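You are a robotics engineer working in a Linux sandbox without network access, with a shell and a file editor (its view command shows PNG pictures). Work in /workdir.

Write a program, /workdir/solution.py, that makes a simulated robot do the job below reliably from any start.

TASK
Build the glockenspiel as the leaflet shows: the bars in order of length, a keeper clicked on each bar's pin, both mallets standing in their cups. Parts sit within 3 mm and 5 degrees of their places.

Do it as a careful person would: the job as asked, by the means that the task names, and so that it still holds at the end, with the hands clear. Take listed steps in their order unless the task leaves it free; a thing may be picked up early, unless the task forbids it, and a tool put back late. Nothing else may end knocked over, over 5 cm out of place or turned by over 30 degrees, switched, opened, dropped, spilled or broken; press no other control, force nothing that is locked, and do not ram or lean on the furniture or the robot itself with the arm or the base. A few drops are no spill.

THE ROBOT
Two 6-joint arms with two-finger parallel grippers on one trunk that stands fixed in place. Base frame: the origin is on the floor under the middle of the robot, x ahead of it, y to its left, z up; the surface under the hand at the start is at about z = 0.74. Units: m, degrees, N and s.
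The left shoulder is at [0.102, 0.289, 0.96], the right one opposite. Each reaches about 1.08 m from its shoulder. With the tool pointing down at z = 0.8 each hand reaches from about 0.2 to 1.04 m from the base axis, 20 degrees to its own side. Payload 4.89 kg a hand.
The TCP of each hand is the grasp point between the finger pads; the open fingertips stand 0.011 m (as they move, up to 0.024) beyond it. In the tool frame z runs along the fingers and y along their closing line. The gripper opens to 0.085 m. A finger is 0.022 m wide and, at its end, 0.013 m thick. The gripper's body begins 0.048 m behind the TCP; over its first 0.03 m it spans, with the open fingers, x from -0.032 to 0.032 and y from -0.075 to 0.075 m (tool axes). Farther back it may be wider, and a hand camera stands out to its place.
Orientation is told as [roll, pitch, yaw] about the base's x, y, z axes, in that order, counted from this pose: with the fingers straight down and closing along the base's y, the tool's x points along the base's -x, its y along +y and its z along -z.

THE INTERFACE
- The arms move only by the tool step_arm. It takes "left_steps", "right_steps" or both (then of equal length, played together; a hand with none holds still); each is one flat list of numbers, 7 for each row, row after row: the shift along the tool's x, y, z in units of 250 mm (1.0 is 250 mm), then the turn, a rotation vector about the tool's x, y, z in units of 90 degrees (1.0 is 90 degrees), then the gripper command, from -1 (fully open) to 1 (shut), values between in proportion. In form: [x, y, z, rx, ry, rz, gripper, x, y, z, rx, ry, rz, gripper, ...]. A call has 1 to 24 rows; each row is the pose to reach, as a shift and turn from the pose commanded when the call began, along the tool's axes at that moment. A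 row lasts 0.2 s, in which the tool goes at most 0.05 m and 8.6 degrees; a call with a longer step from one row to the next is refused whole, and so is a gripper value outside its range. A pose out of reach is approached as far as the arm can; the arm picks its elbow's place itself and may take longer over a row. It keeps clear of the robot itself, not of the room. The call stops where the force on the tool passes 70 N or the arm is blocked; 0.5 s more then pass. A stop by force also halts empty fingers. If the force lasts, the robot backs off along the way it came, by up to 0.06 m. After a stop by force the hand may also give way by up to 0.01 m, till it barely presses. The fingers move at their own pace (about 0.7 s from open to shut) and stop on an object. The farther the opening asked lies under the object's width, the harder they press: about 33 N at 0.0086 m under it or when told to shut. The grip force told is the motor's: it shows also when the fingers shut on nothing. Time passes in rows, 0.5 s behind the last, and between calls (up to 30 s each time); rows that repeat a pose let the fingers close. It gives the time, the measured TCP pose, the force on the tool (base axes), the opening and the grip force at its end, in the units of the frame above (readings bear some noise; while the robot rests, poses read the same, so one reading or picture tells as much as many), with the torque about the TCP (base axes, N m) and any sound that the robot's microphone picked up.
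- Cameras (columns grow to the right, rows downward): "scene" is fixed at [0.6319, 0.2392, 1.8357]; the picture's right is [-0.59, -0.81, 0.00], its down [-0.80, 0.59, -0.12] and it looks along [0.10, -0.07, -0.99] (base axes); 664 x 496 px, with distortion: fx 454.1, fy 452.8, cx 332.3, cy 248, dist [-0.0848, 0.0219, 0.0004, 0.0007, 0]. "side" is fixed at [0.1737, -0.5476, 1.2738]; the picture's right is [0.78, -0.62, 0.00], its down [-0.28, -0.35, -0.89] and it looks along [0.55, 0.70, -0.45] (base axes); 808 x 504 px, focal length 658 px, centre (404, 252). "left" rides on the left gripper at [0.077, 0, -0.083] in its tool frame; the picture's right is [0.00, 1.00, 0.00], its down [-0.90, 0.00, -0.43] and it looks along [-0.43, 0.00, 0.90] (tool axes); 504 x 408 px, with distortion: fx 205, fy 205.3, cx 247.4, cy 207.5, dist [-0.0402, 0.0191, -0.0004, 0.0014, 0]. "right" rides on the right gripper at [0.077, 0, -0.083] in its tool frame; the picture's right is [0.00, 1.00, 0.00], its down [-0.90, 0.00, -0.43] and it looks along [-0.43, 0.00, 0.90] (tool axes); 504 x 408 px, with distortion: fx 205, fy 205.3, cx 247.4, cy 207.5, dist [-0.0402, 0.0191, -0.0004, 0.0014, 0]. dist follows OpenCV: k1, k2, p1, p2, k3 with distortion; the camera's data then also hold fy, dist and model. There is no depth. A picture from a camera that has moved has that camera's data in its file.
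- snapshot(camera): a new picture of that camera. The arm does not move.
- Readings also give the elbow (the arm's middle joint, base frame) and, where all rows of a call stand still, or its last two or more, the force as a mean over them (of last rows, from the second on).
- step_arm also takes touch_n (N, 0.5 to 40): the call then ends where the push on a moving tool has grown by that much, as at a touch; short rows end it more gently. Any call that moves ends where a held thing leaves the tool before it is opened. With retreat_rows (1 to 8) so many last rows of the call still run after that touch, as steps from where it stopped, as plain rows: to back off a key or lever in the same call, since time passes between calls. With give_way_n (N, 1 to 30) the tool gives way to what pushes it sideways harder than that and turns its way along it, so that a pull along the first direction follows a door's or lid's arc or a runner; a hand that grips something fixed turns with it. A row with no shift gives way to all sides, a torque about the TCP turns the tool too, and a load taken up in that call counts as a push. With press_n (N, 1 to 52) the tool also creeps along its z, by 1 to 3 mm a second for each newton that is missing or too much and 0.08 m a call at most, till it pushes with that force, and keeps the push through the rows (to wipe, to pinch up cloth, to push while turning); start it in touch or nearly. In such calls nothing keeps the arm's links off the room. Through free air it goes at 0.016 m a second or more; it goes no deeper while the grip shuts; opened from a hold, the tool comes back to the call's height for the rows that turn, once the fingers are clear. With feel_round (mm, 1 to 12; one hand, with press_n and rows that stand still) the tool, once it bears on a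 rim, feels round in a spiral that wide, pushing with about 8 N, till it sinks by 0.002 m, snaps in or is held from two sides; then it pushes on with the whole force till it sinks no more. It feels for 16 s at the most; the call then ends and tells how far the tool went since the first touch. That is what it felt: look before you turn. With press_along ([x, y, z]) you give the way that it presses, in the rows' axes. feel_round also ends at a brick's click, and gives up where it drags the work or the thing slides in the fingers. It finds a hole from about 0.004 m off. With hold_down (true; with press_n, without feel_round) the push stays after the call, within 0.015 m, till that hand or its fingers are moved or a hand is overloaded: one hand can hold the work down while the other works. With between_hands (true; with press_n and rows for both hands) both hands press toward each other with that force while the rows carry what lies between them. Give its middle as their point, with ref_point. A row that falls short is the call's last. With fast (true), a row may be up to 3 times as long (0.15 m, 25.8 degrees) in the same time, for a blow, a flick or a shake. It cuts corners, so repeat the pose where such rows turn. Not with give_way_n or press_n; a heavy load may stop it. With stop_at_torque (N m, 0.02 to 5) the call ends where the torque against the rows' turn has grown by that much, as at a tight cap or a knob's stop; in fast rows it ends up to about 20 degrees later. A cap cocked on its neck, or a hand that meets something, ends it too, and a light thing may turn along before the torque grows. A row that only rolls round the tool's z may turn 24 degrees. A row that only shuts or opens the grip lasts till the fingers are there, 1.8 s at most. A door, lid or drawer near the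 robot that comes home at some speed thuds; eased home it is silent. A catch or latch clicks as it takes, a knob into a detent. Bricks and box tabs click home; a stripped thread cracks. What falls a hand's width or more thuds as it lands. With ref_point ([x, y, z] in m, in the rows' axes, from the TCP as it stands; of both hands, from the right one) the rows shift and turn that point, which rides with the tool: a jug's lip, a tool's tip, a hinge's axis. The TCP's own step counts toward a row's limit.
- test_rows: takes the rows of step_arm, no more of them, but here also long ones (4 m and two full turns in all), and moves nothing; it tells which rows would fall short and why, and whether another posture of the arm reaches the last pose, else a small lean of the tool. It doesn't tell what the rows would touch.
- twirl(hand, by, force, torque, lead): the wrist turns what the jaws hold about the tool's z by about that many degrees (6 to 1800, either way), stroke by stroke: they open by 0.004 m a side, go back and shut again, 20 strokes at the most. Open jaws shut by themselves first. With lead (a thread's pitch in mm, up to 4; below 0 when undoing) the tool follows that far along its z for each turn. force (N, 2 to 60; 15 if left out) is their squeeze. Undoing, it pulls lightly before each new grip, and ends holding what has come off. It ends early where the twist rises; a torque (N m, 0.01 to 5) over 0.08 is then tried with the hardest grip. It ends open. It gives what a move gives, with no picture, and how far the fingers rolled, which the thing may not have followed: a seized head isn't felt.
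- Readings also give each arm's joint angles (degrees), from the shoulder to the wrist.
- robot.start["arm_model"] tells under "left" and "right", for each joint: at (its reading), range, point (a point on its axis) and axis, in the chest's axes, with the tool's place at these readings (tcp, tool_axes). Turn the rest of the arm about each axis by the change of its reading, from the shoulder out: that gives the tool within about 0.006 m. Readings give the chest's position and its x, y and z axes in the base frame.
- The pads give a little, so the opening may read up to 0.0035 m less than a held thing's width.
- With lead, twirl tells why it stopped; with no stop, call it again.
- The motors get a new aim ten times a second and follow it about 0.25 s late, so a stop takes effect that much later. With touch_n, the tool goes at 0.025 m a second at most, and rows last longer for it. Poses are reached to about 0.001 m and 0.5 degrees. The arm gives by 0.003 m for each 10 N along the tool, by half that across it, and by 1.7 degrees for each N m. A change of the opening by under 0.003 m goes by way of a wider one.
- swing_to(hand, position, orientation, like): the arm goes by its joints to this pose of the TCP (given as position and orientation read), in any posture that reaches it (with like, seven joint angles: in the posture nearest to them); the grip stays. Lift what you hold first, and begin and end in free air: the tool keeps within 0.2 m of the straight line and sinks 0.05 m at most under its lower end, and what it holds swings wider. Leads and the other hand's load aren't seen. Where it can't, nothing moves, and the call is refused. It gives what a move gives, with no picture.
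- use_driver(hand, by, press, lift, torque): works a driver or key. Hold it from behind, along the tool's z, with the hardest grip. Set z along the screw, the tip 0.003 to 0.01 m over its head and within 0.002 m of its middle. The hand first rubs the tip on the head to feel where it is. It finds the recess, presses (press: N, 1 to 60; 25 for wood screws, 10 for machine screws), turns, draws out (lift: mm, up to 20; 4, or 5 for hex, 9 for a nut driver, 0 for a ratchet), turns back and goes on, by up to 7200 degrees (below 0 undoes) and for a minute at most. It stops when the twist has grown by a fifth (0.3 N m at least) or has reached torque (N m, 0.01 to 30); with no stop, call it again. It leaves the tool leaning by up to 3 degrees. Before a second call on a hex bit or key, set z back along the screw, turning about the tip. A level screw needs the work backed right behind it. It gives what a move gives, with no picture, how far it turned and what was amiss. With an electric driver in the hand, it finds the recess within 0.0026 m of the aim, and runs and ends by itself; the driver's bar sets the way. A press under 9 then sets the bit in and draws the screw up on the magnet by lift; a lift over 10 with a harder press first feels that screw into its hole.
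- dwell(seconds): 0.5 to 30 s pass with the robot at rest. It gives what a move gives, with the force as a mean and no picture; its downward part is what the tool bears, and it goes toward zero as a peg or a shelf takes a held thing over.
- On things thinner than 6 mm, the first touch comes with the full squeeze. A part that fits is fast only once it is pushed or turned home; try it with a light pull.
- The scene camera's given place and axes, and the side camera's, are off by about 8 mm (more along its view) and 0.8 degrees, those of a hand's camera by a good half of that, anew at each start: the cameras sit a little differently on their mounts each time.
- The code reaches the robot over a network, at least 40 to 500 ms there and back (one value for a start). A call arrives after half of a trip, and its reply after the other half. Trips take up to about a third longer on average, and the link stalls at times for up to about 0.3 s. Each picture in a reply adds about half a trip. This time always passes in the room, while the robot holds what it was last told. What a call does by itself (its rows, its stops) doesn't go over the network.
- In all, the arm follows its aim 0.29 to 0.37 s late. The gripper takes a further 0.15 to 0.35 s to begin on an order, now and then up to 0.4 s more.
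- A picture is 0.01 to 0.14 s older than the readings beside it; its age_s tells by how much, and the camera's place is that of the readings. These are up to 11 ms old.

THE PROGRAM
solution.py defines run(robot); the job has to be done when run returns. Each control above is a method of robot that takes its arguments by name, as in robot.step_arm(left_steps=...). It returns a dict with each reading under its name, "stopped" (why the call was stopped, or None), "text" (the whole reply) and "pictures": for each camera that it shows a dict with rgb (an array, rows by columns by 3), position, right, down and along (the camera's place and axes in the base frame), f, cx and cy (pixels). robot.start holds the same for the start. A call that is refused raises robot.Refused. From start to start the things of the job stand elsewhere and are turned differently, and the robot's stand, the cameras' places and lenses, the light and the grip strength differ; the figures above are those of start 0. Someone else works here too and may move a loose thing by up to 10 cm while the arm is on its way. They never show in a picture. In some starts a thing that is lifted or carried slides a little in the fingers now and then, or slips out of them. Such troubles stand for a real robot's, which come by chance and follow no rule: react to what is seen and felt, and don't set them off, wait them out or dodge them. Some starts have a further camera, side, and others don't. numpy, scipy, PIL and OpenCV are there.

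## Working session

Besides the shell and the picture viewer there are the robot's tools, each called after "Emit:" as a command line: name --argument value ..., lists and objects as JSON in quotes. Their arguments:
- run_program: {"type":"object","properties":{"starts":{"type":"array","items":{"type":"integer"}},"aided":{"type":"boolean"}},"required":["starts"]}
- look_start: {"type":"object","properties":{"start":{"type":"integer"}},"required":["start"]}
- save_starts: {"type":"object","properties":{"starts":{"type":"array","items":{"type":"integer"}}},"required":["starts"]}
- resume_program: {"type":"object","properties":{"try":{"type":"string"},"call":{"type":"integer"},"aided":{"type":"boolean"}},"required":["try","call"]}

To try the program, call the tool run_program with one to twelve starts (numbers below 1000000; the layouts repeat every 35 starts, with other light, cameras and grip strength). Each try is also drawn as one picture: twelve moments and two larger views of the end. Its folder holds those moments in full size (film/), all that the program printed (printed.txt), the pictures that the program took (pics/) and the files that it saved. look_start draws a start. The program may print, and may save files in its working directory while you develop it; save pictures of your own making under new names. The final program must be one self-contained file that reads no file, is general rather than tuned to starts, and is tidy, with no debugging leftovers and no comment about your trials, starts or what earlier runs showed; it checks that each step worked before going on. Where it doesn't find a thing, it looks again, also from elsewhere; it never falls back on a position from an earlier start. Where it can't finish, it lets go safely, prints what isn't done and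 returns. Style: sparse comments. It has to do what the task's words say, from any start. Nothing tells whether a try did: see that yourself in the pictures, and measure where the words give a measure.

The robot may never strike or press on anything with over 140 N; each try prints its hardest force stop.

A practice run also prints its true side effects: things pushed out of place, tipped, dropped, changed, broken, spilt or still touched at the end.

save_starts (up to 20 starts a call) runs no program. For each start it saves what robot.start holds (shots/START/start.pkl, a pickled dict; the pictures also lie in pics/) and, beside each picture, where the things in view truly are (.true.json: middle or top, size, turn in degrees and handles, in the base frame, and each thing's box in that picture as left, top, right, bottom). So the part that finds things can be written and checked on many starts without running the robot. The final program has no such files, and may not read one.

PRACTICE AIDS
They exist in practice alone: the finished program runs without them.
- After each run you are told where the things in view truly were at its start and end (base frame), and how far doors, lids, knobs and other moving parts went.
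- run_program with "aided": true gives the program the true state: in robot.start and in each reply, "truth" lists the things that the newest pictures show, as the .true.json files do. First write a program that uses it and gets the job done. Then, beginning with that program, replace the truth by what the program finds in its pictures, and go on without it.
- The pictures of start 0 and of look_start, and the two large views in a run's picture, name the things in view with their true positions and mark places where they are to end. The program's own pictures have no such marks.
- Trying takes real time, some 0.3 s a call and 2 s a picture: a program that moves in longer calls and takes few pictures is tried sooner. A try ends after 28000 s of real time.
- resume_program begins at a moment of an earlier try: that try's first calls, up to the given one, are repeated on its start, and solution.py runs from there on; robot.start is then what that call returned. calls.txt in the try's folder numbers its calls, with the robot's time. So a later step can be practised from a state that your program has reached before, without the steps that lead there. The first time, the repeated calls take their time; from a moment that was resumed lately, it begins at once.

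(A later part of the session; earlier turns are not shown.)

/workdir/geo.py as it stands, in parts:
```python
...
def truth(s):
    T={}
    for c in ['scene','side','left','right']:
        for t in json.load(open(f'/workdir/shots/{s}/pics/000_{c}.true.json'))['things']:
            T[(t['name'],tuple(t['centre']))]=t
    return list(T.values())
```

```bash
cd /workdir; cat src/e_parts.py src/f_find.py
```

```text
# ---------------------------------------------------------------- the hand and the kit (sizes in mm)

def fingertip(width):
    """How far the fingertips stand beyond the TCP."""
    return 0.011 + np.sqrt(0.0575 ** 2 - (width / 2 - 0.0055) ** 2) - 0.0439


def finger_boxes(width):
    h, t = width / 2 / MM, fingertip(width) / MM
    boxes = [Box([-20, -42, -103], [20, 42, -48])]
    for s in (1, -1):
        boxes += [Box([-11, s * h, t - 38], [11, s * (h + 13), t]),
                  Box([-14, s * h, t - 58], [14, s * (h + 31), t - 40]),
                  Box([-18, s * min(h, 20), -70], [18, s * (h + 14), t - 40]),
                  Box([-17, s * 58, -92], [17, s * 77, -32])]
    return boxes


def hand_boxes(width):
    return finger_boxes(width) + [Box([-39, -39, -200], [39, 39, -100]), Box([-58, -19, -122], [-37, 19, -78]),
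                                  Box([58, -19, -118], [102, 19, -68]), Box([-55, -55, -300], [55, 55, -200])]


TABLE_Z, MAT_Z = 0.740, 0.752
NOTES = ["red", "orange", "yellow", "green", "teal", "blue", "purple", "white"]
BAR_LENGTH = 170 * 2 ** (-np.array([0, 2, 4, 5, 7, 9, 11, 12]) / 24)
BAR_HOLE = np.linspace(46.9, 33.2, 8)
PITCH = 33.06
PIN_Y = (3.5 - np.arange(8)) * PITCH
BAR_TOP, KEEPER_SEAT = 19.5, 28.0  # above the rails' undersides
RAIL_SEATS = [flat(40.05 * MM, 0, 30 * MM, -3.41), flat(-40.05 * MM, 0, 30 * MM, 3.41)]
CUPS = np.array([[30, -181, 36], [-30, -181, 36]]) * MM


class Part:
    """A thing's outline, colours and bulk, and where it was last seen."""

    def __init__(self, name, shape, pattern, bulk, height, turns=(0,)):
        self.name, self.shape, self.pattern, self.bulk = name, shape, pattern, shape.solids + bulk
        self.height, self.turns = height, turns
        self.pose, self.fitted = None, False

    def boxes(self, pose=None):
        pose = pose or self.pose
        return [box.placed(pose) for box in self.bulk] if pose else []


def barrel(*rings):
    """Points on circles, given as place along x and radius."""
    t = np.linspace(0, 2 * np.pi, 40, endpoint=False)
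    return np.vstack([np.c_[np.full(len(t), x), r * np.cos(t), r * np.sin(t)] for x, r in rings])


def rim(x, y, z, corner):
    shape = Shape()
    for s in (1, -1):
        shape.line([s * x, corner - y, z], [s * x, y - corner, z], [s, 0, 0])
        shape.line([corner - x, s * y, z], [x - corner, s * y, z], [0, s, 0])
    return shape


def make_mat():
    pattern = Pattern(("grey", 1, border(-168, 168, -368, 368, 0, 6, 10)),
                      ("grey", -1, border(-187, 187, -387, 387, -6, 6, 10)))
    return Part("mat", rim(175, 375, 0, 4), pattern, [Box([-175, -375, -12], [175, 375, 0])], MAT_Z)


def make_basket():
    pattern = Pattern(("pale", 1, border(-217, 217, -131, 131, 40, 10, 5)),
                      ("pale", -1, border(-242, 242, -156, 156, 25, 10, 5)))
    bulk = [Box([-227, -141, 0], [227, 141, 55]), Box([-190, -110, 0], [190, 110, 75])]
    return Part("basket", rim(227, 141, 54, 35), pattern, bulk, TABLE_Z)


def make_leaflet():
    """A tent card; the origin is the middle of its front foot."""
    face = Pose(R=about([0, 1, 0], 24.5))
    shape = Shape().line([0, -210, 0], [0, 210, 0], [-1, 0, 0])
    for s in (1, -1):
        shape.line([0, s * 210, 0], face([0, s * 210, 120]), [0, s, 0])
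    edge = lambda side, foot: face(np.vstack([grid([0], np.linspace(-195, 195, 10), foot)]
                                             + [grid([0], [-side, side], z) for z in (15, 40, 70, 100)]))
    outside = np.vstack([grid([-9], np.linspace(-195, 195, 10), 0), edge(222, 0)[10:]])
    bulk = [Box([0, -211, 0], [60, 211, 300], face), Box([50, -211, 0], [250, 211, 100])]
    return Part("leaflet", shape, Pattern(("pale", 1, edge(202, 10)), ("pale", -1, outside)), bulk, TABLE_Z)


def make_frame():
    shape, bulk = Shape().block(-66, 66, -200, -162, 0, 8, "xXy"), [Box([-60, -140, 0], [60, 140, 5])]
    for s in (1, -1):
        shape.block(-65.9, 65.9, *sorted([s * 134.4, s * 161.8]), 0, 29.7)
        shape.block(*sorted([s * 58.2, s * 65.9]), -134, 134, 0, 26.4, "xX")
        shape.ring(s * 30, -181, 36, 12, 20).ring(s * 30, -181, 36, 8)
        shape.solids.append(Box([s * 30 - 9, -190, 0], [s * 30 + 9, -172, 35.5]))
        bulk.append(Box([s * 30 - 11, -192, 0], [s * 30 + 11, -170, 36]))
        bulk += [Box([-3, s * 144, 0], [3, s * 150, 10], seat) for seat in RAIL_SEATS]
    inside = np.vstack([grid([-60, 60], np.linspace(-150, 154, 8), 26), grid([-15, 15], [-150, 154], 30),
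                        grid([-58, 0, 58], [-192], 8)])
    outside = np.vstack([grid([-76, 76], np.linspace(-180, 150, 8), 12), grid([-40, 0, 40], [-210, 174], 12)])
    return Part("frame", shape, Pattern(("brown", 1, inside), ("brown", -1, outside)), bulk, MAT_Z, (0, 180))


def make_rail(colour):
    shape, bulk = Shape().block(-7.9, 7.9, -157.9, 157.9, 0, 11.7).block(-5.8, 5.8, -137.3, 137.3, 13, 13.01), []
    shape.ring(0, 147.3, 11.7, 3.6).ring(0, -147.3, 11.7, 3.6)
    pins, top = (PIN_Y, 29) if colour == "red" else ((np.arange(9) - 4) * PITCH, 21)
    for y in pins:
        shape.rod([0, y, 15], [0, y, top - 4], 2, top // 8)
        bulk.append(Box([-2, y - 2, 12], [2, y + 2, top]))
    along = np.linspace(-132, 132, 12)
    pattern = Pattern((colour, 1, grid([-2.5, 2.5], along, 13)), (colour, -0.7, grid([-11, 11], along[::2], 13)),
                      (colour, -0.3, grid([0], [-150, -142, 142, 150], 13)))
    return Part(colour + " rail", shape, pattern, bulk, MAT_Z)


def make_bar(i):
    """The origin is in the middle of the upper face, the hole toward +x."""
    half = BAR_LENGTH[i] / 2
    shape = Shape().block(0.15 - half, half - 0.15, -12.95, 12.95, -6, 0).ring(BAR_HOLE[i], 0, 0, 2.85)
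    pattern = Pattern((NOTES[i], 1, grid(np.linspace(5 - half, half - 5, 7), [-9, 9], 0)),
                      (NOTES[i], -1, border(-half - 6, half + 6, -18, 18, 0, 5, 2)))
    return Part(NOTES[i] + " bar", shape, pattern, [], MAT_Z + 15 * MM, (0, 180))


def make_mallet():
    """The origin is the end of the handle, +x toward the ball."""
    shape = Shape().hull(barrel((0, 4.2), (2, 5.9), (59.5, 5.9), (61.5, 4.2)), 56)
    shape.rod([88, 0, 0], [145, 0, 0], 3.4, 8).ball([190.6, 0, 0], 10.7, (1, 0, 0), 140)
    pattern = Pattern(("black", 0.6, grid(np.linspace(5, 57, 6), [-2.5, 2.5], 0)),
                      ("black", -0.6, border(-9, 72, -12, 12, 0, 4, 1)),
                      ("straw", 0.4, grid([186, 195], [-4, 4], 0)), ("straw", -0.4, border(174, 207, -17, 17, 0, 1, 1)))
    bulk = [Box([0, -6, -6], [62, 6, 6]), Box([62, -3.5, -3.5], [180, 3.5, 3.5]), Box([180, -10, -10], [202, 10, 10])]
    return Part("mallet", shape, pattern, bulk, MAT_Z + 15.5 * MM)


class Keeper(Part):
    """The origin is its middle; its closed end leans from +z toward +x by `tilt`."""
    POINTS = barrel((-6, 6.5), (4.4, 6.5), (6, 5))
    RESTS = (0, 90, 135, 180)

    def __init__(self, tilt=0, pose=None):
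        self.body = Pose(R=about([0, 1, 0], tilt - 90))
        points = self.body(self.POINTS)
        bulk = [Box([-6, -5.6, -5.6], [6, 5.6, 5.6], self.body)]
        super().__init__("keeper", Shape(dark=True).hull(points, 32), None, bulk, -points[:, 2].min() * MM)
        self.tilt, self.pose, self.tries = tilt, pose, 0


# ---------------------------------------------------------------- finding things

def turned(pose, degrees):
    return pose @ flat(0, 0, 0, degrees)


def shown(shape, pose, view):
    """The share of a shape's outline that lies in the picture."""
    return view.shows(view.project(pose(shape.outline(pose.inv()(view.pose.p))[:, :3]))).mean()


def calibrate(views, landmarks):
    """Sets the views' mount so that parts lying on the mat look right in all of them; False if that fails."""
    shapes, poses, pairs = [], [], []
    for part, rough in landmarks:
        starts = [(v, part.pattern.climb([rough] * 4, [v], LYING, 8)[0][1])
                  for v in views if shown(part.shape, rough, v) > 0.6]
        options = [[(v, Fit(part.shape, turned(pose, turn), [v], freedom(8, 8, 12, 1, 1, 4))) for v, pose in starts]
                   for turn in part.turns]
        fits = [(v, f) for v, f in max(options, key=lambda o: sum(f.share for _, f in o)) if f.share > 0.65]
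        if fits:
            pairs += [(len(poses), Match(v, part.shape, f.pose, 1.5)) for v, f in fits]
            shapes.append(part.shape)
            poses.append(flat(*fits[0][1].pose.p[:2], part.height, fits[0][1].pose.yaw))
    if not pairs:
        return False
    mount, spread = views[0].mount, np.r_[freedom(10, 10, 10, 1, 1, 1), np.tile(LYING, len(poses))]

    def errors(x):
        camera, moved = mount.nudged(x), [pose.nudged(step) for pose, step in zip(poses, x[6:].reshape(-1, 6))]
        return np.concatenate([m.errors(moved[k], camera) for k, m in pairs])

    for scale, reach in ((8, 0), (2, 0), (0.7, 0), (1.5, 5), (0.8, 3), (0.4, 2), (0.3, 1.5)):
        if reach:
            pairs = [(k, Match(v, shapes[k], pose, reach)) for k, pose in enumerate(poses) for v in views
                     if shown(shapes[k], pose, v) > 0.3]
        weights = np.concatenate([m.weight for _, m in pairs])
        x, doubt = robust_solve(errors, weights, spread, scale)
        misfit = np.median(np.abs(errors(x))[weights > 0.3])
        mount, poses = mount.nudged(x), [pose.nudged(step) for pose, step in zip(poses, x[6:].reshape(-1, 6))]
        for view in views:
            view.mount = mount
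    calibrate.info = (len(pairs), misfit, doubt[:6], list(zip(shapes, poses)))
    return misfit < 0.4 and doubt[:3].max() < 0.7 * MM


def best_views(shape, pose, views, count=3):
    worth = [shown(shape, pose, v) / dist(v.pose.p, pose.p) ** 2 for v in views]
    return [views[i] for i in np.argsort(worth)[::-1][:count] if worth[i] > 0]


class Room:
    """What is known to stand on the table."""

    def __init__(self):
        self.mat, self.basket, self.leaflet, self.frame = make_mat(), make_basket(), make_leaflet(), make_frame()
        self.rails = [make_rail("red"), make_rail("green")]
        self.bars = [make_bar(i) for i in range(8)]
        self.mallets = [make_mallet(), make_mallet()]
        self.keepers, self.racks = [], []

    def things(self):
        return [self.mat, self.basket, self.leaflet, self.frame, *self.rails, *self.bars, *self.mallets, *self.keepers]

    def boxes(self, *without):
        return [box for thing in self.things() if thing not in without for box in thing.boxes()] + self.racks

    def solids(self, *without):
        return Solids(self.boxes(*without) + [Box([0.45, -1, 0], [1.5, 1, TABLE_Z - 0.02], scale=1)])

    def near(self, point, radius, *without):
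        """The boxes that come within `radius` of a point."""
        boxes = self.boxes(*without)
        return [box for box in boxes if box.distance(point) < radius]

    def floor(self, point):
        on_mat = self.mat.pose and (np.abs(self.mat.pose.inv()(point)[:2]) < [0.175, 0.375]).all()
        return MAT_Z if on_mat else TABLE_Z

    def note_racks(self):
        for part in self.bars + self.mallets:
            if part.pose and abs(part.pose.p[2] - part.height) < 2 * MM:
                posts = ([Box([s * 33, -29, -15], [s * 48, 29, -6]) for s in (1, -1)] if part in self.bars else
                         [Box([x - 5, -8, -15], [x + 5, 8, 2]) for x in (75, 162)])
                self.racks += [box.placed(part.pose) for box in posts]

    def locate(self, part, views, middle=None, span=0.15, loose=False):
        """Searches the pictures for a part, lying as it came or (loose) anyhow; True if it is found."""
        where = {} if middle is None else {"middle": middle, "span": span}
        heights = (TABLE_Z + 5 * MM, MAT_Z + 0.065) if loose else (part.height, part.height)
        spread, best = LOOSE if loose else LYING, (1.1, None)
        twins = [other for other in self.things() if other.name == part.name and other is not part and other.pose]
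        for score, rough in part.pattern.search(views, heights, spread, **where):
            if score < 0.35 or best[0] > 1.55 or any(dist(rough.p, twin.pose.p) < 0.012 for twin in twins):
                continue
            good = best_views(part.shape, rough, views, 4)
            for turn, reaches in itertools.product(part.turns, [(3, 2, 1.5), (8, 5, 3, 2, 1.5)]):
                fit = Fit(part.shape, turned(rough, turn), good, spread, reaches)
                value = fit.share + part.pattern.score(fit.pose, good)
                if value > best[0] and fit.share > 0.4:
                    best = (value, fit.pose)
        part.pose, part.value = best[1], best[0]
        return part.pose is not None

    def dark_spots(self, view):
        """Where a picture shows black patches of a keeper's size."""
        bright = cv2.GaussianBlur((view.rgb / view.grey).max(2), (0, 0), 0.7)
        pixels, areas = [], []
        for level in (0.14, 0.19, 0.25, 0.32, 0.41, 0.52, 0.65):
            _, labels, stats, middles = cv2.connectedComponentsWithStats(np.uint8(bright < level))
            for k, (x, y, w, h, area) in enumerate(stats):
                if k and 14 < area < 2500 and area > 0.45 * w * h and max(w, h) < 2.8 * min(w, h) and min(x, y) > 5:
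                    window = np.s_[y - 5:y + h + 5, x - 5:x + w + 5]
                    away = cv2.distanceTransform(np.uint8(labels[window] != k), cv2.DIST_L2, 3)
                    around = np.median(bright[window][(away > 2.5) & (away < 5)])
                    if np.median(bright[window][away == 0]) < 0.58 * around and 0.45 < level / around < 0.8:
                        pixels.append(middles[k])
                        areas.append(area)
        if not pixels:
            return []
        pixels, eye = np.array(pixels), view.pose.p
        rays = view.rays(pixels)
        depth = (TABLE_Z - eye[2]) / np.minimum(rays[:, 2], -1e-3)
        ruled_out = ~view.shows(pixels) | (rays[:, 2] > -0.45)
        for thing in self.things():
            for box in [] if thing in self.keepers else thing.boxes():
                entry = box.entry(eye, rays)
                depth = np.minimum(depth, entry)
                if thing in (self.basket, self.leaflet, *self.mallets):
                    ruled_out |= np.isfinite(entry)
        depth += 6 * MM / np.minimum(rays[:, 2], -0.1)
        du, dv = (view.rays(pixels + step) - rays for step in np.eye(2))
        size = areas * np.linalg.norm(np.cross(du, dv), axis=1) * (depth / MM) ** 2
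        spots = eye + rays * depth[:, None]
        local = self.mat.pose.inv()(spots)
        inside = (np.abs(local[:, 1]) < 0.42) & (local[:, 0] ** 2 < 0.4 ** 2) & (spots[:, 0] > self.mat.pose.p[0] - 0.21)
        return list(spots[inside & ~ruled_out & (size > 90) & (size < 420)])

    def blackness(self, spot, views):
        """For each picture with a free sight of a spot: its brightness against that round it."""
        boxes, result = self.near(spot, 0.15, *self.keepers), []
        t = np.linspace(0, 2 * np.pi, 12, endpoint=False)[:, None]
        for view in views:
            w = unit(view.pose.p - spot)
            u = unit(np.cross(w, [0.6, 0.8, 0.01]))
            circle = u * np.cos(t) + np.cross(w, u) * np.sin(t)
            pixels = view.project(spot + np.vstack([4 * MM * circle, 12 * MM * circle]))
            if view.shows(pixels[:12]).all() and w[2] > 0.5 and not any(b.hides(view.pose.p, spot[None])[0] for b in boxes):
                bright = (view.colours(pixels) / view.grey).max(1)
                result.append(np.median(bright[:12]) / np.median(bright[12:]))
        return np.array(result)

    def spot_keepers(self, views):
        """Forgets loose keepers that these pictures show to be gone, and adds new ones."""
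        def plausible(spot, otherwise):
            dark = self.blackness(spot, views) < 0.66
            return dark.mean() >= 0.5 if len(dark) else otherwise
        self.keepers = [k for k in self.keepers if k.fitted or k.pose is None or plausible(k.pose.p, True)]
        found = [(dist(spot, view.pose.p) / unit(view.pose.p - spot)[2] ** 2, spot)
                 for view in views for spot in self.dark_spots(view)]
        for _, spot in sorted(found, key=lambda f: f[0]):
            if all(dist(spot[:2], k.pose.p[:2]) > 11 * MM for k in self.keepers if k.pose) and plausible(spot, False):
                self.keepers.append(Keeper(0, Pose(spot)))
```

```bash
cd /workdir; cat dv.py t7.py geo.py dev_util.py mk.sh; cat e5h.py e6.py
```

```text
import pickle,sys,glob,time
for f in sorted(glob.glob('/workdir/src/[a-h]_*.py')): exec(compile(open(f).read(),f,'exec'))
from mont import mont
np.set_printoptions(suppress=True,precision=4,linewidth=170)
def load(run): return pickle.load(open(f'/workdir/runs/{run}/log.pkl','rb'))
def ps(P): return f"{(P.p*1e3).round(1)} yaw {P.yaw:.2f} tilt {P.tilt:.1f}"
def views(L,cam,mount=Pose(),grey=None):
    V=[]
    for o in L:
        if o['cam']!=cam: continue
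        v=View(o['pictures'][cam],mount); v.tag=o['tag']; v.tool=Pose(*o['tool'][:2]); v.hide([b.placed(v.tool) for b in finger_boxes(o['tool'][2])]); V.append(v)
    g=mat_grey(V[:4]) if grey is None else grey
    for v in V: v.grey=np.float32(g)
    return V
def orth(v,O,ex,ey,nx,ny,res):
    a,b=np.meshgrid((np.arange(nx)-nx//2)*res,(np.arange(ny)-ny//2)*res)
    P=np.array(O)+a[...,None]*np.array(ex)+b[...,None]*np.array(ey)
    uv=v.project(P).astype(np.float32)
    return np.clip(cv2.remap(v.rgb,uv,None,cv2.INTER_CUBIC),0,255).astype(np.uint8)
def draw(v,items,s=3,box=None,hiding=(),gamma=0.8):
    im=cv2.resize(np.clip(255*(v.rgb/255)**gamma,0,255).astype(np.uint8),None,fx=s,fy=s,interpolation=cv2.INTER_CUBIC)
    for shape,pose in items:
        m=Match(v,shape,pose,2,hiding)
        for p,e,w in zip(v.project(pose(m.points)),m.offset,m.weight):
            c=(0,255,0) if abs(e)<0.7 and w>0.3 else (255,0,255)
            cv2.circle(im,tuple(int(round(a)) for a in (p+0.5)*s-0.5),1,c,-1)
    if box is not None: im=im[max(0,int(box[1]*s)):int(box[3]*s),max(0,int(box[0]*s)):int(box[2]*s)]
    return im
S12=[0,1,3,8,10,16,18,27,28,32,33,34]
def cviews(s,cam):
    p,R,g=pickle.load(open('/workdir/my/M12.pkl','rb'))[s,cam]; return views(load(f'011_start{s}'),cam,Pose(p,R),g)
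SLIDE=LYING
from t4 import *
ims=[]
for s in [int(a) for a in sys.argv[1:]] or S12:
    if s==10: continue
    V=cviews(s,'left')+cviews(s,'right'); room=Room(); t0=time.time(); out=[]
    SV=V[:4]+V[7:11]
    for p in room.things():
        room.locate(p,SV); out.append(f"{p.name[:3]} {p.value:.2f}")
    t1=time.time(); room.spot_keepers(V)
    m=room.mat.pose; rel=lambda p: ps(m.inv()@p.pose) if p.pose else None
    print(s,' '.join(out),len(room.keepers),'%.0f %.0fs'%(t1-t0,time.time()-t1)); print('   ',rel(room.basket),rel(room.leaflet),rel(room.mallets[0]))
    x0,y0=m.p[0]-0.22,m.p[1]-0.42
    im=comp(SV,0.752,x0,x0+0.52,y0,y0+0.85,0.00135,'near')
    for k in room.keepers: cv2.circle(im,(int((k.pose.p[1]-y0)/0.00135),int((k.pose.p[0]-x0)/0.00135)),11,(255,0,0),1)
    ims.append(im)
mont(ims,3,'my/a.png',1,[s for s in S12 if s!=10])
import numpy as np, cv2, pickle, json
def project(c,P):
    P=np.asarray(P,float); d=P-np.asarray(c['position'])
    z=d@np.asarray(c['along']); x=d@np.asarray(c['right'])/z; y=d@np.asarray(c['down'])/z
    k=c.get('dist',None)
    if k is not None:
        k1,k2,p1,p2,k3=k; r2=x*x+y*y; g=1+r2*(k1+r2*(k2+r2*k3))
        x,y=x*g+2*p1*x*y+p2*(r2+2*x*x), y*g+p1*(r2+2*y*y)+2*p2*x*y
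    return np.stack([c['cx']+c['f']*x, c['cy']+c.get('fy',c['f'])*y],-1)
def ortho(c,x0,x1,y0,y1,z,res):
    xs=np.arange(x1,x0,-res); ys=np.arange(y1,y0,-res)
    X,Y=np.meshgrid(xs,ys,indexing='ij')
    uv=project(c,np.stack([X,Y,X*0+z],-1)).astype(np.float32)
    return cv2.remap(c['rgb'],uv[...,0],uv[...,1],cv2.INTER_CUBIC)
def truth(s):
    T={}
    for c in ['scene','side','left','right']:
        for t in json.load(open(f'/workdir/shots/{s}/pics/000_{c}.true.json'))['things']:
            T[(t['name'],tuple(t['centre']))]=t
    return list(T.values())
import pickle,time
LOG=[]
def snap(robot,cam,tag='',arm=None):
    o=robot.snapshot(camera=cam); o['tag']=tag; o['cam']=cam; o.pop('truth',None)
    if arm: o['tool']=(arm.pose.p,arm.pose.R,arm.width)
    LOG.append(o); return o
def dump(): pickle.dump(LOG,open('log.pkl','wb'))
def brief(h): return f"{h.name} p={h.pose.p} w={h.width} f={h.force} sq={h.squeeze} stop={h.stopped} {[l for l in h.text.splitlines() if not l.startswith(('left','right','chest','stops so','stopped'))]}"
#!/bin/bash
cd /workdir; cat src/[a-e]_*.py dev_util.py $1 > solution.py; python3 -m py_compile solution.py
MT={'left':[1.53e-3,-0.5e-3,-14.61e-3,*np.radians([0.82,-0.19,-0.39])],'right':[-1.06e-3,-4.38e-3,-3.56e-3,*np.radians([0.32,0.11,0.16])]}
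np.set_printoptions(suppress=True,precision=4,linewidth=170)
def look(h,tag=''):
    o=snap(h.robot,h.name,tag,h); v=View(o['pictures'][h.name],Pose().nudged(np.array(MT[h.name]))); v.tool=h.pose; return v
def fingers(h):
    t=fingertip(h.width)*1e3; w=h.width*500
    return [Box([-12,s*w,t],[14,s*(w+16),-50],h.pose) for s in (1,-1)]+[Box([-40,-75,-48],[40,75,-100],h.pose)]
def ps(P): return f"{(P.p*1e3).round(1)} yaw {P.yaw:.2f} rv {np.degrees(rotvec(P.R)).round(2)}"
def brief(h): return f"{(h.pose.p*1e3).round(1)} w={h.width} f={h.force} sq={h.squeeze} stop={(h.stopped or '')[:70]} {[l for l in h.text.splitlines() if not l.startswith(('left','right','chest','stops so','stopped','t:'))]}"
def to(h,G,n,speed=0.01,**k):
    ok=h.move(G,speed=speed,touch_n=n,**k); print('  to',ok,'err',((h.pose.p-G.p)*1e3).round(1),brief(h)); return ok
def cam_at(target,yaw,pitch,d,roll=0):
    R=tool_axes(yaw,pitch,roll); u=unit([-0.3,0,0.95]); return Pose(np.array(target)-R@(np.array([0.077,0,-0.083])+d*u),R)
def fit(sh,P,h,tag,spread=LYING,hid=(),v=None):
    f=Fit(sh,P,[v or look(h,tag)],spread,hiding=fingers(h)+list(hid)); print(tag,ps(f.pose),'share %.2f'%f.share,f.count,(f.doubt*1e3).round(2)); return f.pose
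def keeper_shape():
    return Shape().rod([0,0,1.5],[0,0,9.5],6.5,5)
def blob(v,P,z):
    res=0.00025;n=161
    a,b=np.meshgrid((np.arange(n)-n//2)*res,(np.arange(n)-n//2)*res)
    W=np.stack([P[0]+a,P[1]+b,a*0+z],-1)
    g=v.colours(v.project(W)).mean(-1)
    bg=np.percentile(g,70); lo=np.percentile(g,2)
    m=(g<(bg+lo)/2).astype(np.uint8)
    k,lab,st,c=cv2.connectedComponentsWithStats(m)
    j=1+np.argmin([dist(c[i],n//2)+1e3*(st[i,4]<1000) for i in range(1,k)])
    print('blob',st[j],bg,lo)
    return np.array([P[0]+(c[j][0]-n//2)*res,P[1]+(c[j][1]-n//2)*res,z])
def run(robot):
    L=Arm(robot,'left'); Rr=Arm(robot,'right')
    Rr.move(Pose([0.5,-0.45,1.0],tool_axes()))
    L.move(cam_at([0.73,0.18,0.77],0,0,0.2)); v=look(L)
    F=fit(frame_shape(),flat(0.6555,0.189,0.752),L,'frame',v=v)
    R={c:fit(rail_shape(c),P,L,c,v=v) for c,P in (('red',flat(0.7805,0.174,0.752)),('green',flat(0.8298,0.194,0.752,-6.3)))}
    for c in ('red','green'):
        G=R[c]@Pose([0,0,0.0025+fingertip(0.016)],tool_axes(90)); L.opening=0.026
        L.move(G.raised(0.06),G.raised(0.03)); P=fit(rail_shape(c),R[c],L,'pre',freedom(x=3,rz=2)); G=P@Pose([0,0,0.0025+fingertip(0.016)],tool_axes(90))
        to(L,G,6,0.025); L.grip(0); print('grip',brief(L)); rel=L.pose.inv()@P
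        S=F@RAIL_SEAT[c]; L.move(G.raised(0.06),(S@rel.inv()).raised(0.03),(S@rel.inv()).raised(0.018)); v=look(L,'hover')
        P=fit(rail_shape(c),L.pose@rel,L,'held',freedom(x=1,rz=1),v=v); rel=L.pose.inv()@P; print('rel',ps(rel))
        F2=fit(frame_shape(),F,L,'frame',freedom(x=2,rz=1),hid=rail_shape(c).boxes(P),v=v); S=F2@RAIL_SEAT[c]; G=S@rel.inv()
        to(L,G.raised(0.012),6); print('   off',ps(S.inv()@L.pose@rel)); to(L,G.raised(-0.002),6,0.007); print('   off',ps(S.inv()@L.pose@rel)); look(L,'down')
        if L.pose.p[2]-G.p[2]>0.003:
            ok=L.play([L.aim]*3,press_n=10,feel_round=3); print(L.text[-400:]); print('   off',ps(S.inv()@L.pose@rel))
        L.grip(0.026); L.move(L.aim.raised(0.06))
        L.move(cam_at([0.66,0.18,0.78],0,10,0.2)); v=look(L,'after')
        R[c]=fit(rail_shape(c),S,L,'seated',v=v); print('  off',ps(S.inv()@R[c])); F=fit(frame_shape(),F,L,'frame',hid=rail_shape(c).boxes(R[c]),v=v)
    placed=[]
    for i,(x,y) in enumerate([(0.6605,-0.180),(0.6605,-0.066)]):
        sh=bar_shape(i); P=flat(x,y,0.767); g=Pose([0,0,fingertip(0.026)-0.005],tool_axes(0,0)); G=P@g; L.opening=0.036
        L.move(L.aim.at_height(0.86),G.at_height(0.86),G.raised(0.03)); P=fit(sh,P,L,'bar'); G=P@g
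        to(L,G,6,0.025); L.grip(0); print('grip',brief(L)); rel=L.pose.inv()@P
        def seat():
            pin=R['red']([0,PIN_Y[i]*MM,0]); return flat(*pin[:2],0.752+(30+13.5+6)*MM,F.yaw)@Pose([-BAR_HOLE[i]*MM,0,0])
        G=seat()@rel.inv(); ok=L.move(L.aim.raised(0.07),G.raised(0.035),G.raised(0.022)); print(ok,brief(L)); v=look(L,'hover')
        if L.width<0.02: continue
        P=fit(sh,L.pose@rel,L,'held',freedom(3,1,0,0,0,1),v=v); rel=L.pose.inv()@P; print('rel',ps(rel))
        G=seat()@rel.inv()
        to(L,G.raised(0.017),5); to(L,G.raised(0.006 if i else -0.002),4,0.007); L.grip(0.034); L.move(G.raised(0.05))
        P=fit(sh,seat(),L,'seated'); print('  off',ps(seat().inv()@P)); placed+=sh.boxes(P)
    K=np.array([0.743,0.058,0.758])
    L.opening=0.03; L.move(L.aim.at_height(0.87),Pose([K[0]+0.077,K[1],0.80],tool_axes(0))); K=blob(look(L,'keeper'),K,0.760); print(K)
    G=Pose([*K[:2],0.752+0.003+fingertip(0.013)],tool_axes(0)); L.move(G.raised(0.04),G.raised(0.02)); look(L,'over'); to(L,G,6,0.02); look(L,'around'); L.grip(0); print(brief(L)); look(L,'held')
    off=L.pose.p-G.p; off[1]=0
    pin=R['red']([0,PIN_Y[1]*MM,29*MM]); G=Pose(pin+UP*(0.003+fingertip(0.013))+off,tool_axes(0))
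    L.move(L.aim.raised(0.08),G.raised(0.02),G.raised(0.005)); look(L,'hover')
    to(L,G.raised(0.002),4); look(L,'hover')
    to(L,G.raised(-0.012),4,0.005); look(L,'touch')
    for k in range(12):
        L.play([L.aim.raised(-0.001)]*2); print(((L.pose.p-G.p)*1e3).round(1),brief(L))
        if L.force[2]>35: break
    look(L,'pressed'); L.grip(0.025); L.move(G.raised(0.04)); look(L,'done')
    L.move(cam_at(pin,0,-25,0.14)); look(L,'done')
    dump()
```

View /workdir/start0/pics/000_scene.png

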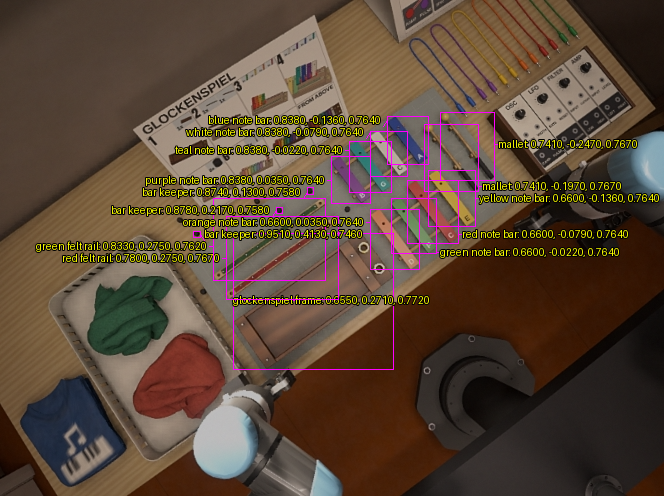

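View /workdir/start0/pics/000_side.png

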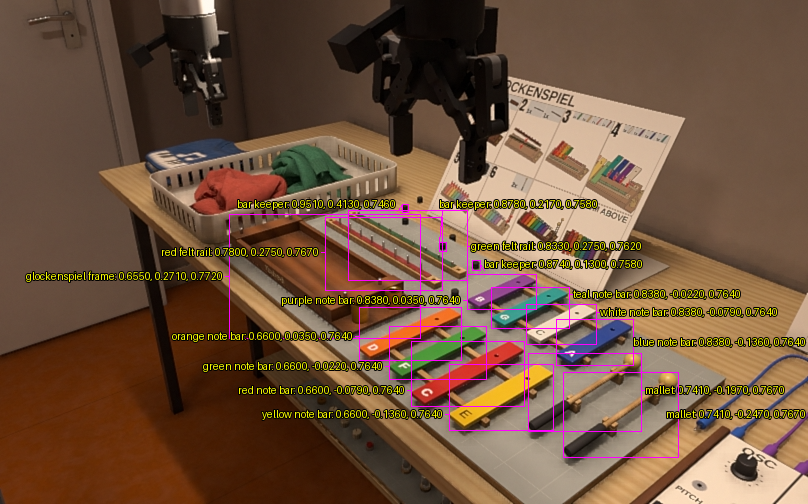

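```bash
cd /workdir; cat t4.py mont.py e7.py; ls runs | tr '\n' ' '; ls shots | tr '\n' ' '; python3 -c "
from geo import *
for t in truth(0): print(t)
"
```

```text
from dv import *
def comp(V,z,x0,x1,y0,y1,res,mode='mean'):
    X,Y=np.meshgrid(np.arange(x0,x1,res),np.arange(y0,y1,res),indexing='ij'); P=np.stack([X,Y,X*0+z],-1); acc=0;W=0
    for v in V:
        u=v.project(P); w=v.shows(u)*(0.3/np.linalg.norm(P-v.pose.p,axis=-1))**(12 if mode=='near' else 0); acc=acc+w[...,None]*v.colours(u)/v.grey*150; W=W+w
    im=np.clip(acc/(W[...,None]+1e-9),0,255).astype(np.uint8)
    for x in np.arange(0.5,1.2,0.05):
        i=int(round((x-x0)/res))
        if 0<=i<im.shape[0]: im[i,::4]=(0,0,255); cv2.putText(im,'%.2f'%x,(0,i),0,0.35,(0,0,255))
    for y in np.arange(-0.6,0.9,0.05):
        i=int(round((y-y0)/res))
        if 0<=i<im.shape[1]: im[::4,i]=(0,0,255); cv2.putText(im,'%.2f'%y,(i,10),0,0.35,(0,0,255))
    return im
if __name__=='__main__':
    V=cviews(1,'left'); R=cviews(1,'right')
    a=comp(V[:4]+R[:4],0.752,0.52,1.15,-0.47,0.8,0.001,'near')
    b=[comp([V[0],V[1],V[2],V[3]],z,0.52,1.05,0.36,0.8,0.001) for z in (0.78,0.795,0.81)]
    cv2.imwrite('my/a.png',np.vstack([np.pad(a,((0,0),(0,np.hstack(b).shape[1]-a.shape[1]),(0,0))),np.hstack(b)])[...,::-1])
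import sys,cv2,pickle,numpy as np
def mont(ims,cols,out,s=1.0,labels=None):
    L=[]
    for i,im in enumerate(ims):
        im=cv2.resize(im,None,fx=s,fy=s,interpolation=cv2.INTER_CUBIC if s>1 else cv2.INTER_AREA).copy()
        if labels is not None: cv2.putText(im,str(labels[i]),(3,16),0,0.55,(255,255,0),1)
        L.append(im)
    h=max(i.shape[0] for i in L); w=max(i.shape[1] for i in L)
    L=[np.pad(i,((0,h-i.shape[0]),(0,w-i.shape[1]),(0,0))) for i in L]
    while len(L)%cols: L.append(L[0]*0)
    cv2.imwrite(out,cv2.cvtColor(np.vstack([np.hstack(L[i:i+cols]) for i in range(0,len(L),cols)]),cv2.COLOR_RGB2BGR))
def pics(run): return [o['pictures'][o['cam']]|{'tag':o['tag']} for o in pickle.load(open(f'/workdir/runs/{run}/log.pkl','rb'))]
def run(robot):
    L=Arm(robot,'left'); R=Arm(robot,'right')
    T={t['name']:np.array(t['centre']) for t in robot.start['truth']}
    def view(h,target,yaw,pitch,d,tag):
        for dp in (0,-8,-16,-24):
            G=cam_at(target,yaw,pitch+dp,d)
            if h.reaches(G): break
        else: print('no',h.name,target); return
        h.move(G,speed=0.24,turning=42); snap(robot,h.name,tag,h)
    park=lambda h:h.move(Pose([0.45,0.48*h.side,1.02],tool_axes()),speed=0.24)
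    b=(T['red note bar']+T['teal note bar'])/2; f=T['glockenspiel frame']
    for x,y,yaw,p in ((0.68,-0.05,0,15),(0.92,-0.02,10,5),(0.92,-0.28,0,5),(0.68,-0.30,0,15)): view(R,[x,y,0.75],yaw,p,0.30,'survey')
    for yaw,p,d in ((-70,10,0.22),(20,-15,0.2),(100,20,0.2)): view(R,b,yaw,p,d,'cal')
    park(R)
    for x,y,yaw,p in ((0.68,0.45,0,15),(0.92,0.48,0,5),(0.92,0.22,-10,5),(0.68,0.18,0,15)): view(L,[x,y,0.75],yaw,p,0.30,'survey')
    for yaw,p,d in ((-100,20,0.2),(-20,-15,0.2),(70,10,0.22)): view(L,f,yaw,p,d,'cal')
    dump()
002_start1 004_start0 005_start17 006_start17 007_start17 008_start17 009_start17 010_start17 011_start0 011_start1 011_start10 011_start16 011_start18 011_start27 011_start28 011_start3 011_start32 011_start33 011_start34 011_start8 012_start17 0 1 10 11 12 13 14 15 16 17 18 19 2 20 21 22 23 24 25 26 27 28 29 3 30 31 32 33 34 4 5 6 7 8 9 {'name': 'glockenspiel frame', 'centre': [0.655, 0.271, 0.772], 'size': [0.362, 0.132, 0.04], 'yaw': -90.0, 'tilt': 0, 'foot_top_z': [0.752, 0.792], 'box': [342, 175, 508, 236]}
{'name': 'red felt rail', 'centre': [0.78, 0.275, 0.767], 'size': [0.316, 0.016, 0.029], 'yaw': -90.0, 'tilt': 0, 'foot_top_z': [0.752, 0.781], 'box': [345, 245, 475, 256]}
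{'name': 'green felt rail', 'centre': [0.833, 0.275, 0.762], 'size': [0.316, 0.016, 0.021], 'yaw': -90.0, 'tilt': 0, 'foot_top_z': [0.752, 0.773], 'box': [356, 261, 465, 271]}
{'name': 'red note bar', 'centre': [0.66, -0.079, 0.764], 'size': [0.026, 0.17, 0.006], 'yaw': -90.0, 'tilt': 0, 'foot_top_z': [0.761, 0.767], 'box': [265, 168, 281, 239]}
{'name': 'orange note bar', 'centre': [0.66, 0.035, 0.764], 'size': [0.026, 0.16, 0.006], 'yaw': -90.0, 'tilt': 0, 'foot_top_z': [0.761, 0.767], 'box': [312, 171, 337, 238]}
{'name': 'yellow note bar', 'centre': [0.66, -0.136, 0.764], 'size': [0.026, 0.152, 0.006], 'yaw': -90.0, 'tilt': 0, 'foot_top_z': [0.761, 0.767], 'box': [240, 173, 253, 236]}
{'name': 'green note bar', 'centre': [0.66, -0.022, 0.764], 'size': [0.026, 0.147, 0.006], 'yaw': -90.0, 'tilt': 0, 'foot_top_z': [0.761, 0.767], 'box': [289, 174, 309, 236]}
{'name': 'teal note bar', 'centre': [0.838, -0.022, 0.764], 'size': [0.026, 0.139, 0.006], 'yaw': -90.0, 'tilt': 0, 'foot_top_z': [0.761, 0.767], 'box': [283, 246, 299, 289]}
{'name': 'blue note bar', 'centre': [0.838, -0.136, 0.764], 'size': [0.026, 0.131, 0.006], 'yaw': -90.0, 'tilt': 0, 'foot_top_z': [0.761, 0.767], 'box': [241, 247, 252, 288]}
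{'name': 'purple note bar', 'centre': [0.838, 0.035, 0.764], 'size': [0.026, 0.124, 0.006], 'yaw': -90.0, 'tilt': 0, 'foot_top_z': [0.761, 0.767], 'box': [304, 249, 319, 287]}
{'name': 'white note bar', 'centre': [0.838, -0.079, 0.764], 'size': [0.026, 0.12, 0.006], 'yaw': -90.0, 'tilt': 0, 'foot_top_z': [0.761, 0.767], 'box': [262, 249, 275, 287]}
{'name': 'mallet', 'centre': [0.741, -0.197, 0.767], 'size': [0.022, 0.022, 0.202], 'yaw': -90.0, 'tilt': 90, 'foot_top_z': [0.757, 0.778], 'box': [215, 198, 227, 272]}
{'name': 'mallet', 'centre': [0.741, -0.247, 0.767], 'size': [0.022, 0.022, 0.202], 'yaw': -90.0, 'tilt': 90, 'foot_top_z': [0.757, 0.778], 'box': [192, 198, 207, 272]}
{'name': 'bar keeper', 'centre': [0.878, 0.217, 0.758], 'size': [0.013, 0.013, 0.012], 'yaw': -83.0, 'tilt': 0, 'foot_top_z': [0.752, 0.764], 'box': [372, 275, 379, 281]}
{'name': 'bar keeper', 'centre': [0.951, 0.413, 0.746], 'size': [0.013, 0.013, 0.012], 'yaw': -105.0, 'tilt': 0, 'foot_top_z': [0.74, 0.752], 'box': [428, 291, 435, 297]}
{'name': 'bar keeper', 'centre': [0.874, 0.13, 0.758], 'size': [0.013, 0.013, 0.012], 'yaw': 109.0, 'tilt': 0, 'foot_top_z': [0.752, 0.764]}
```

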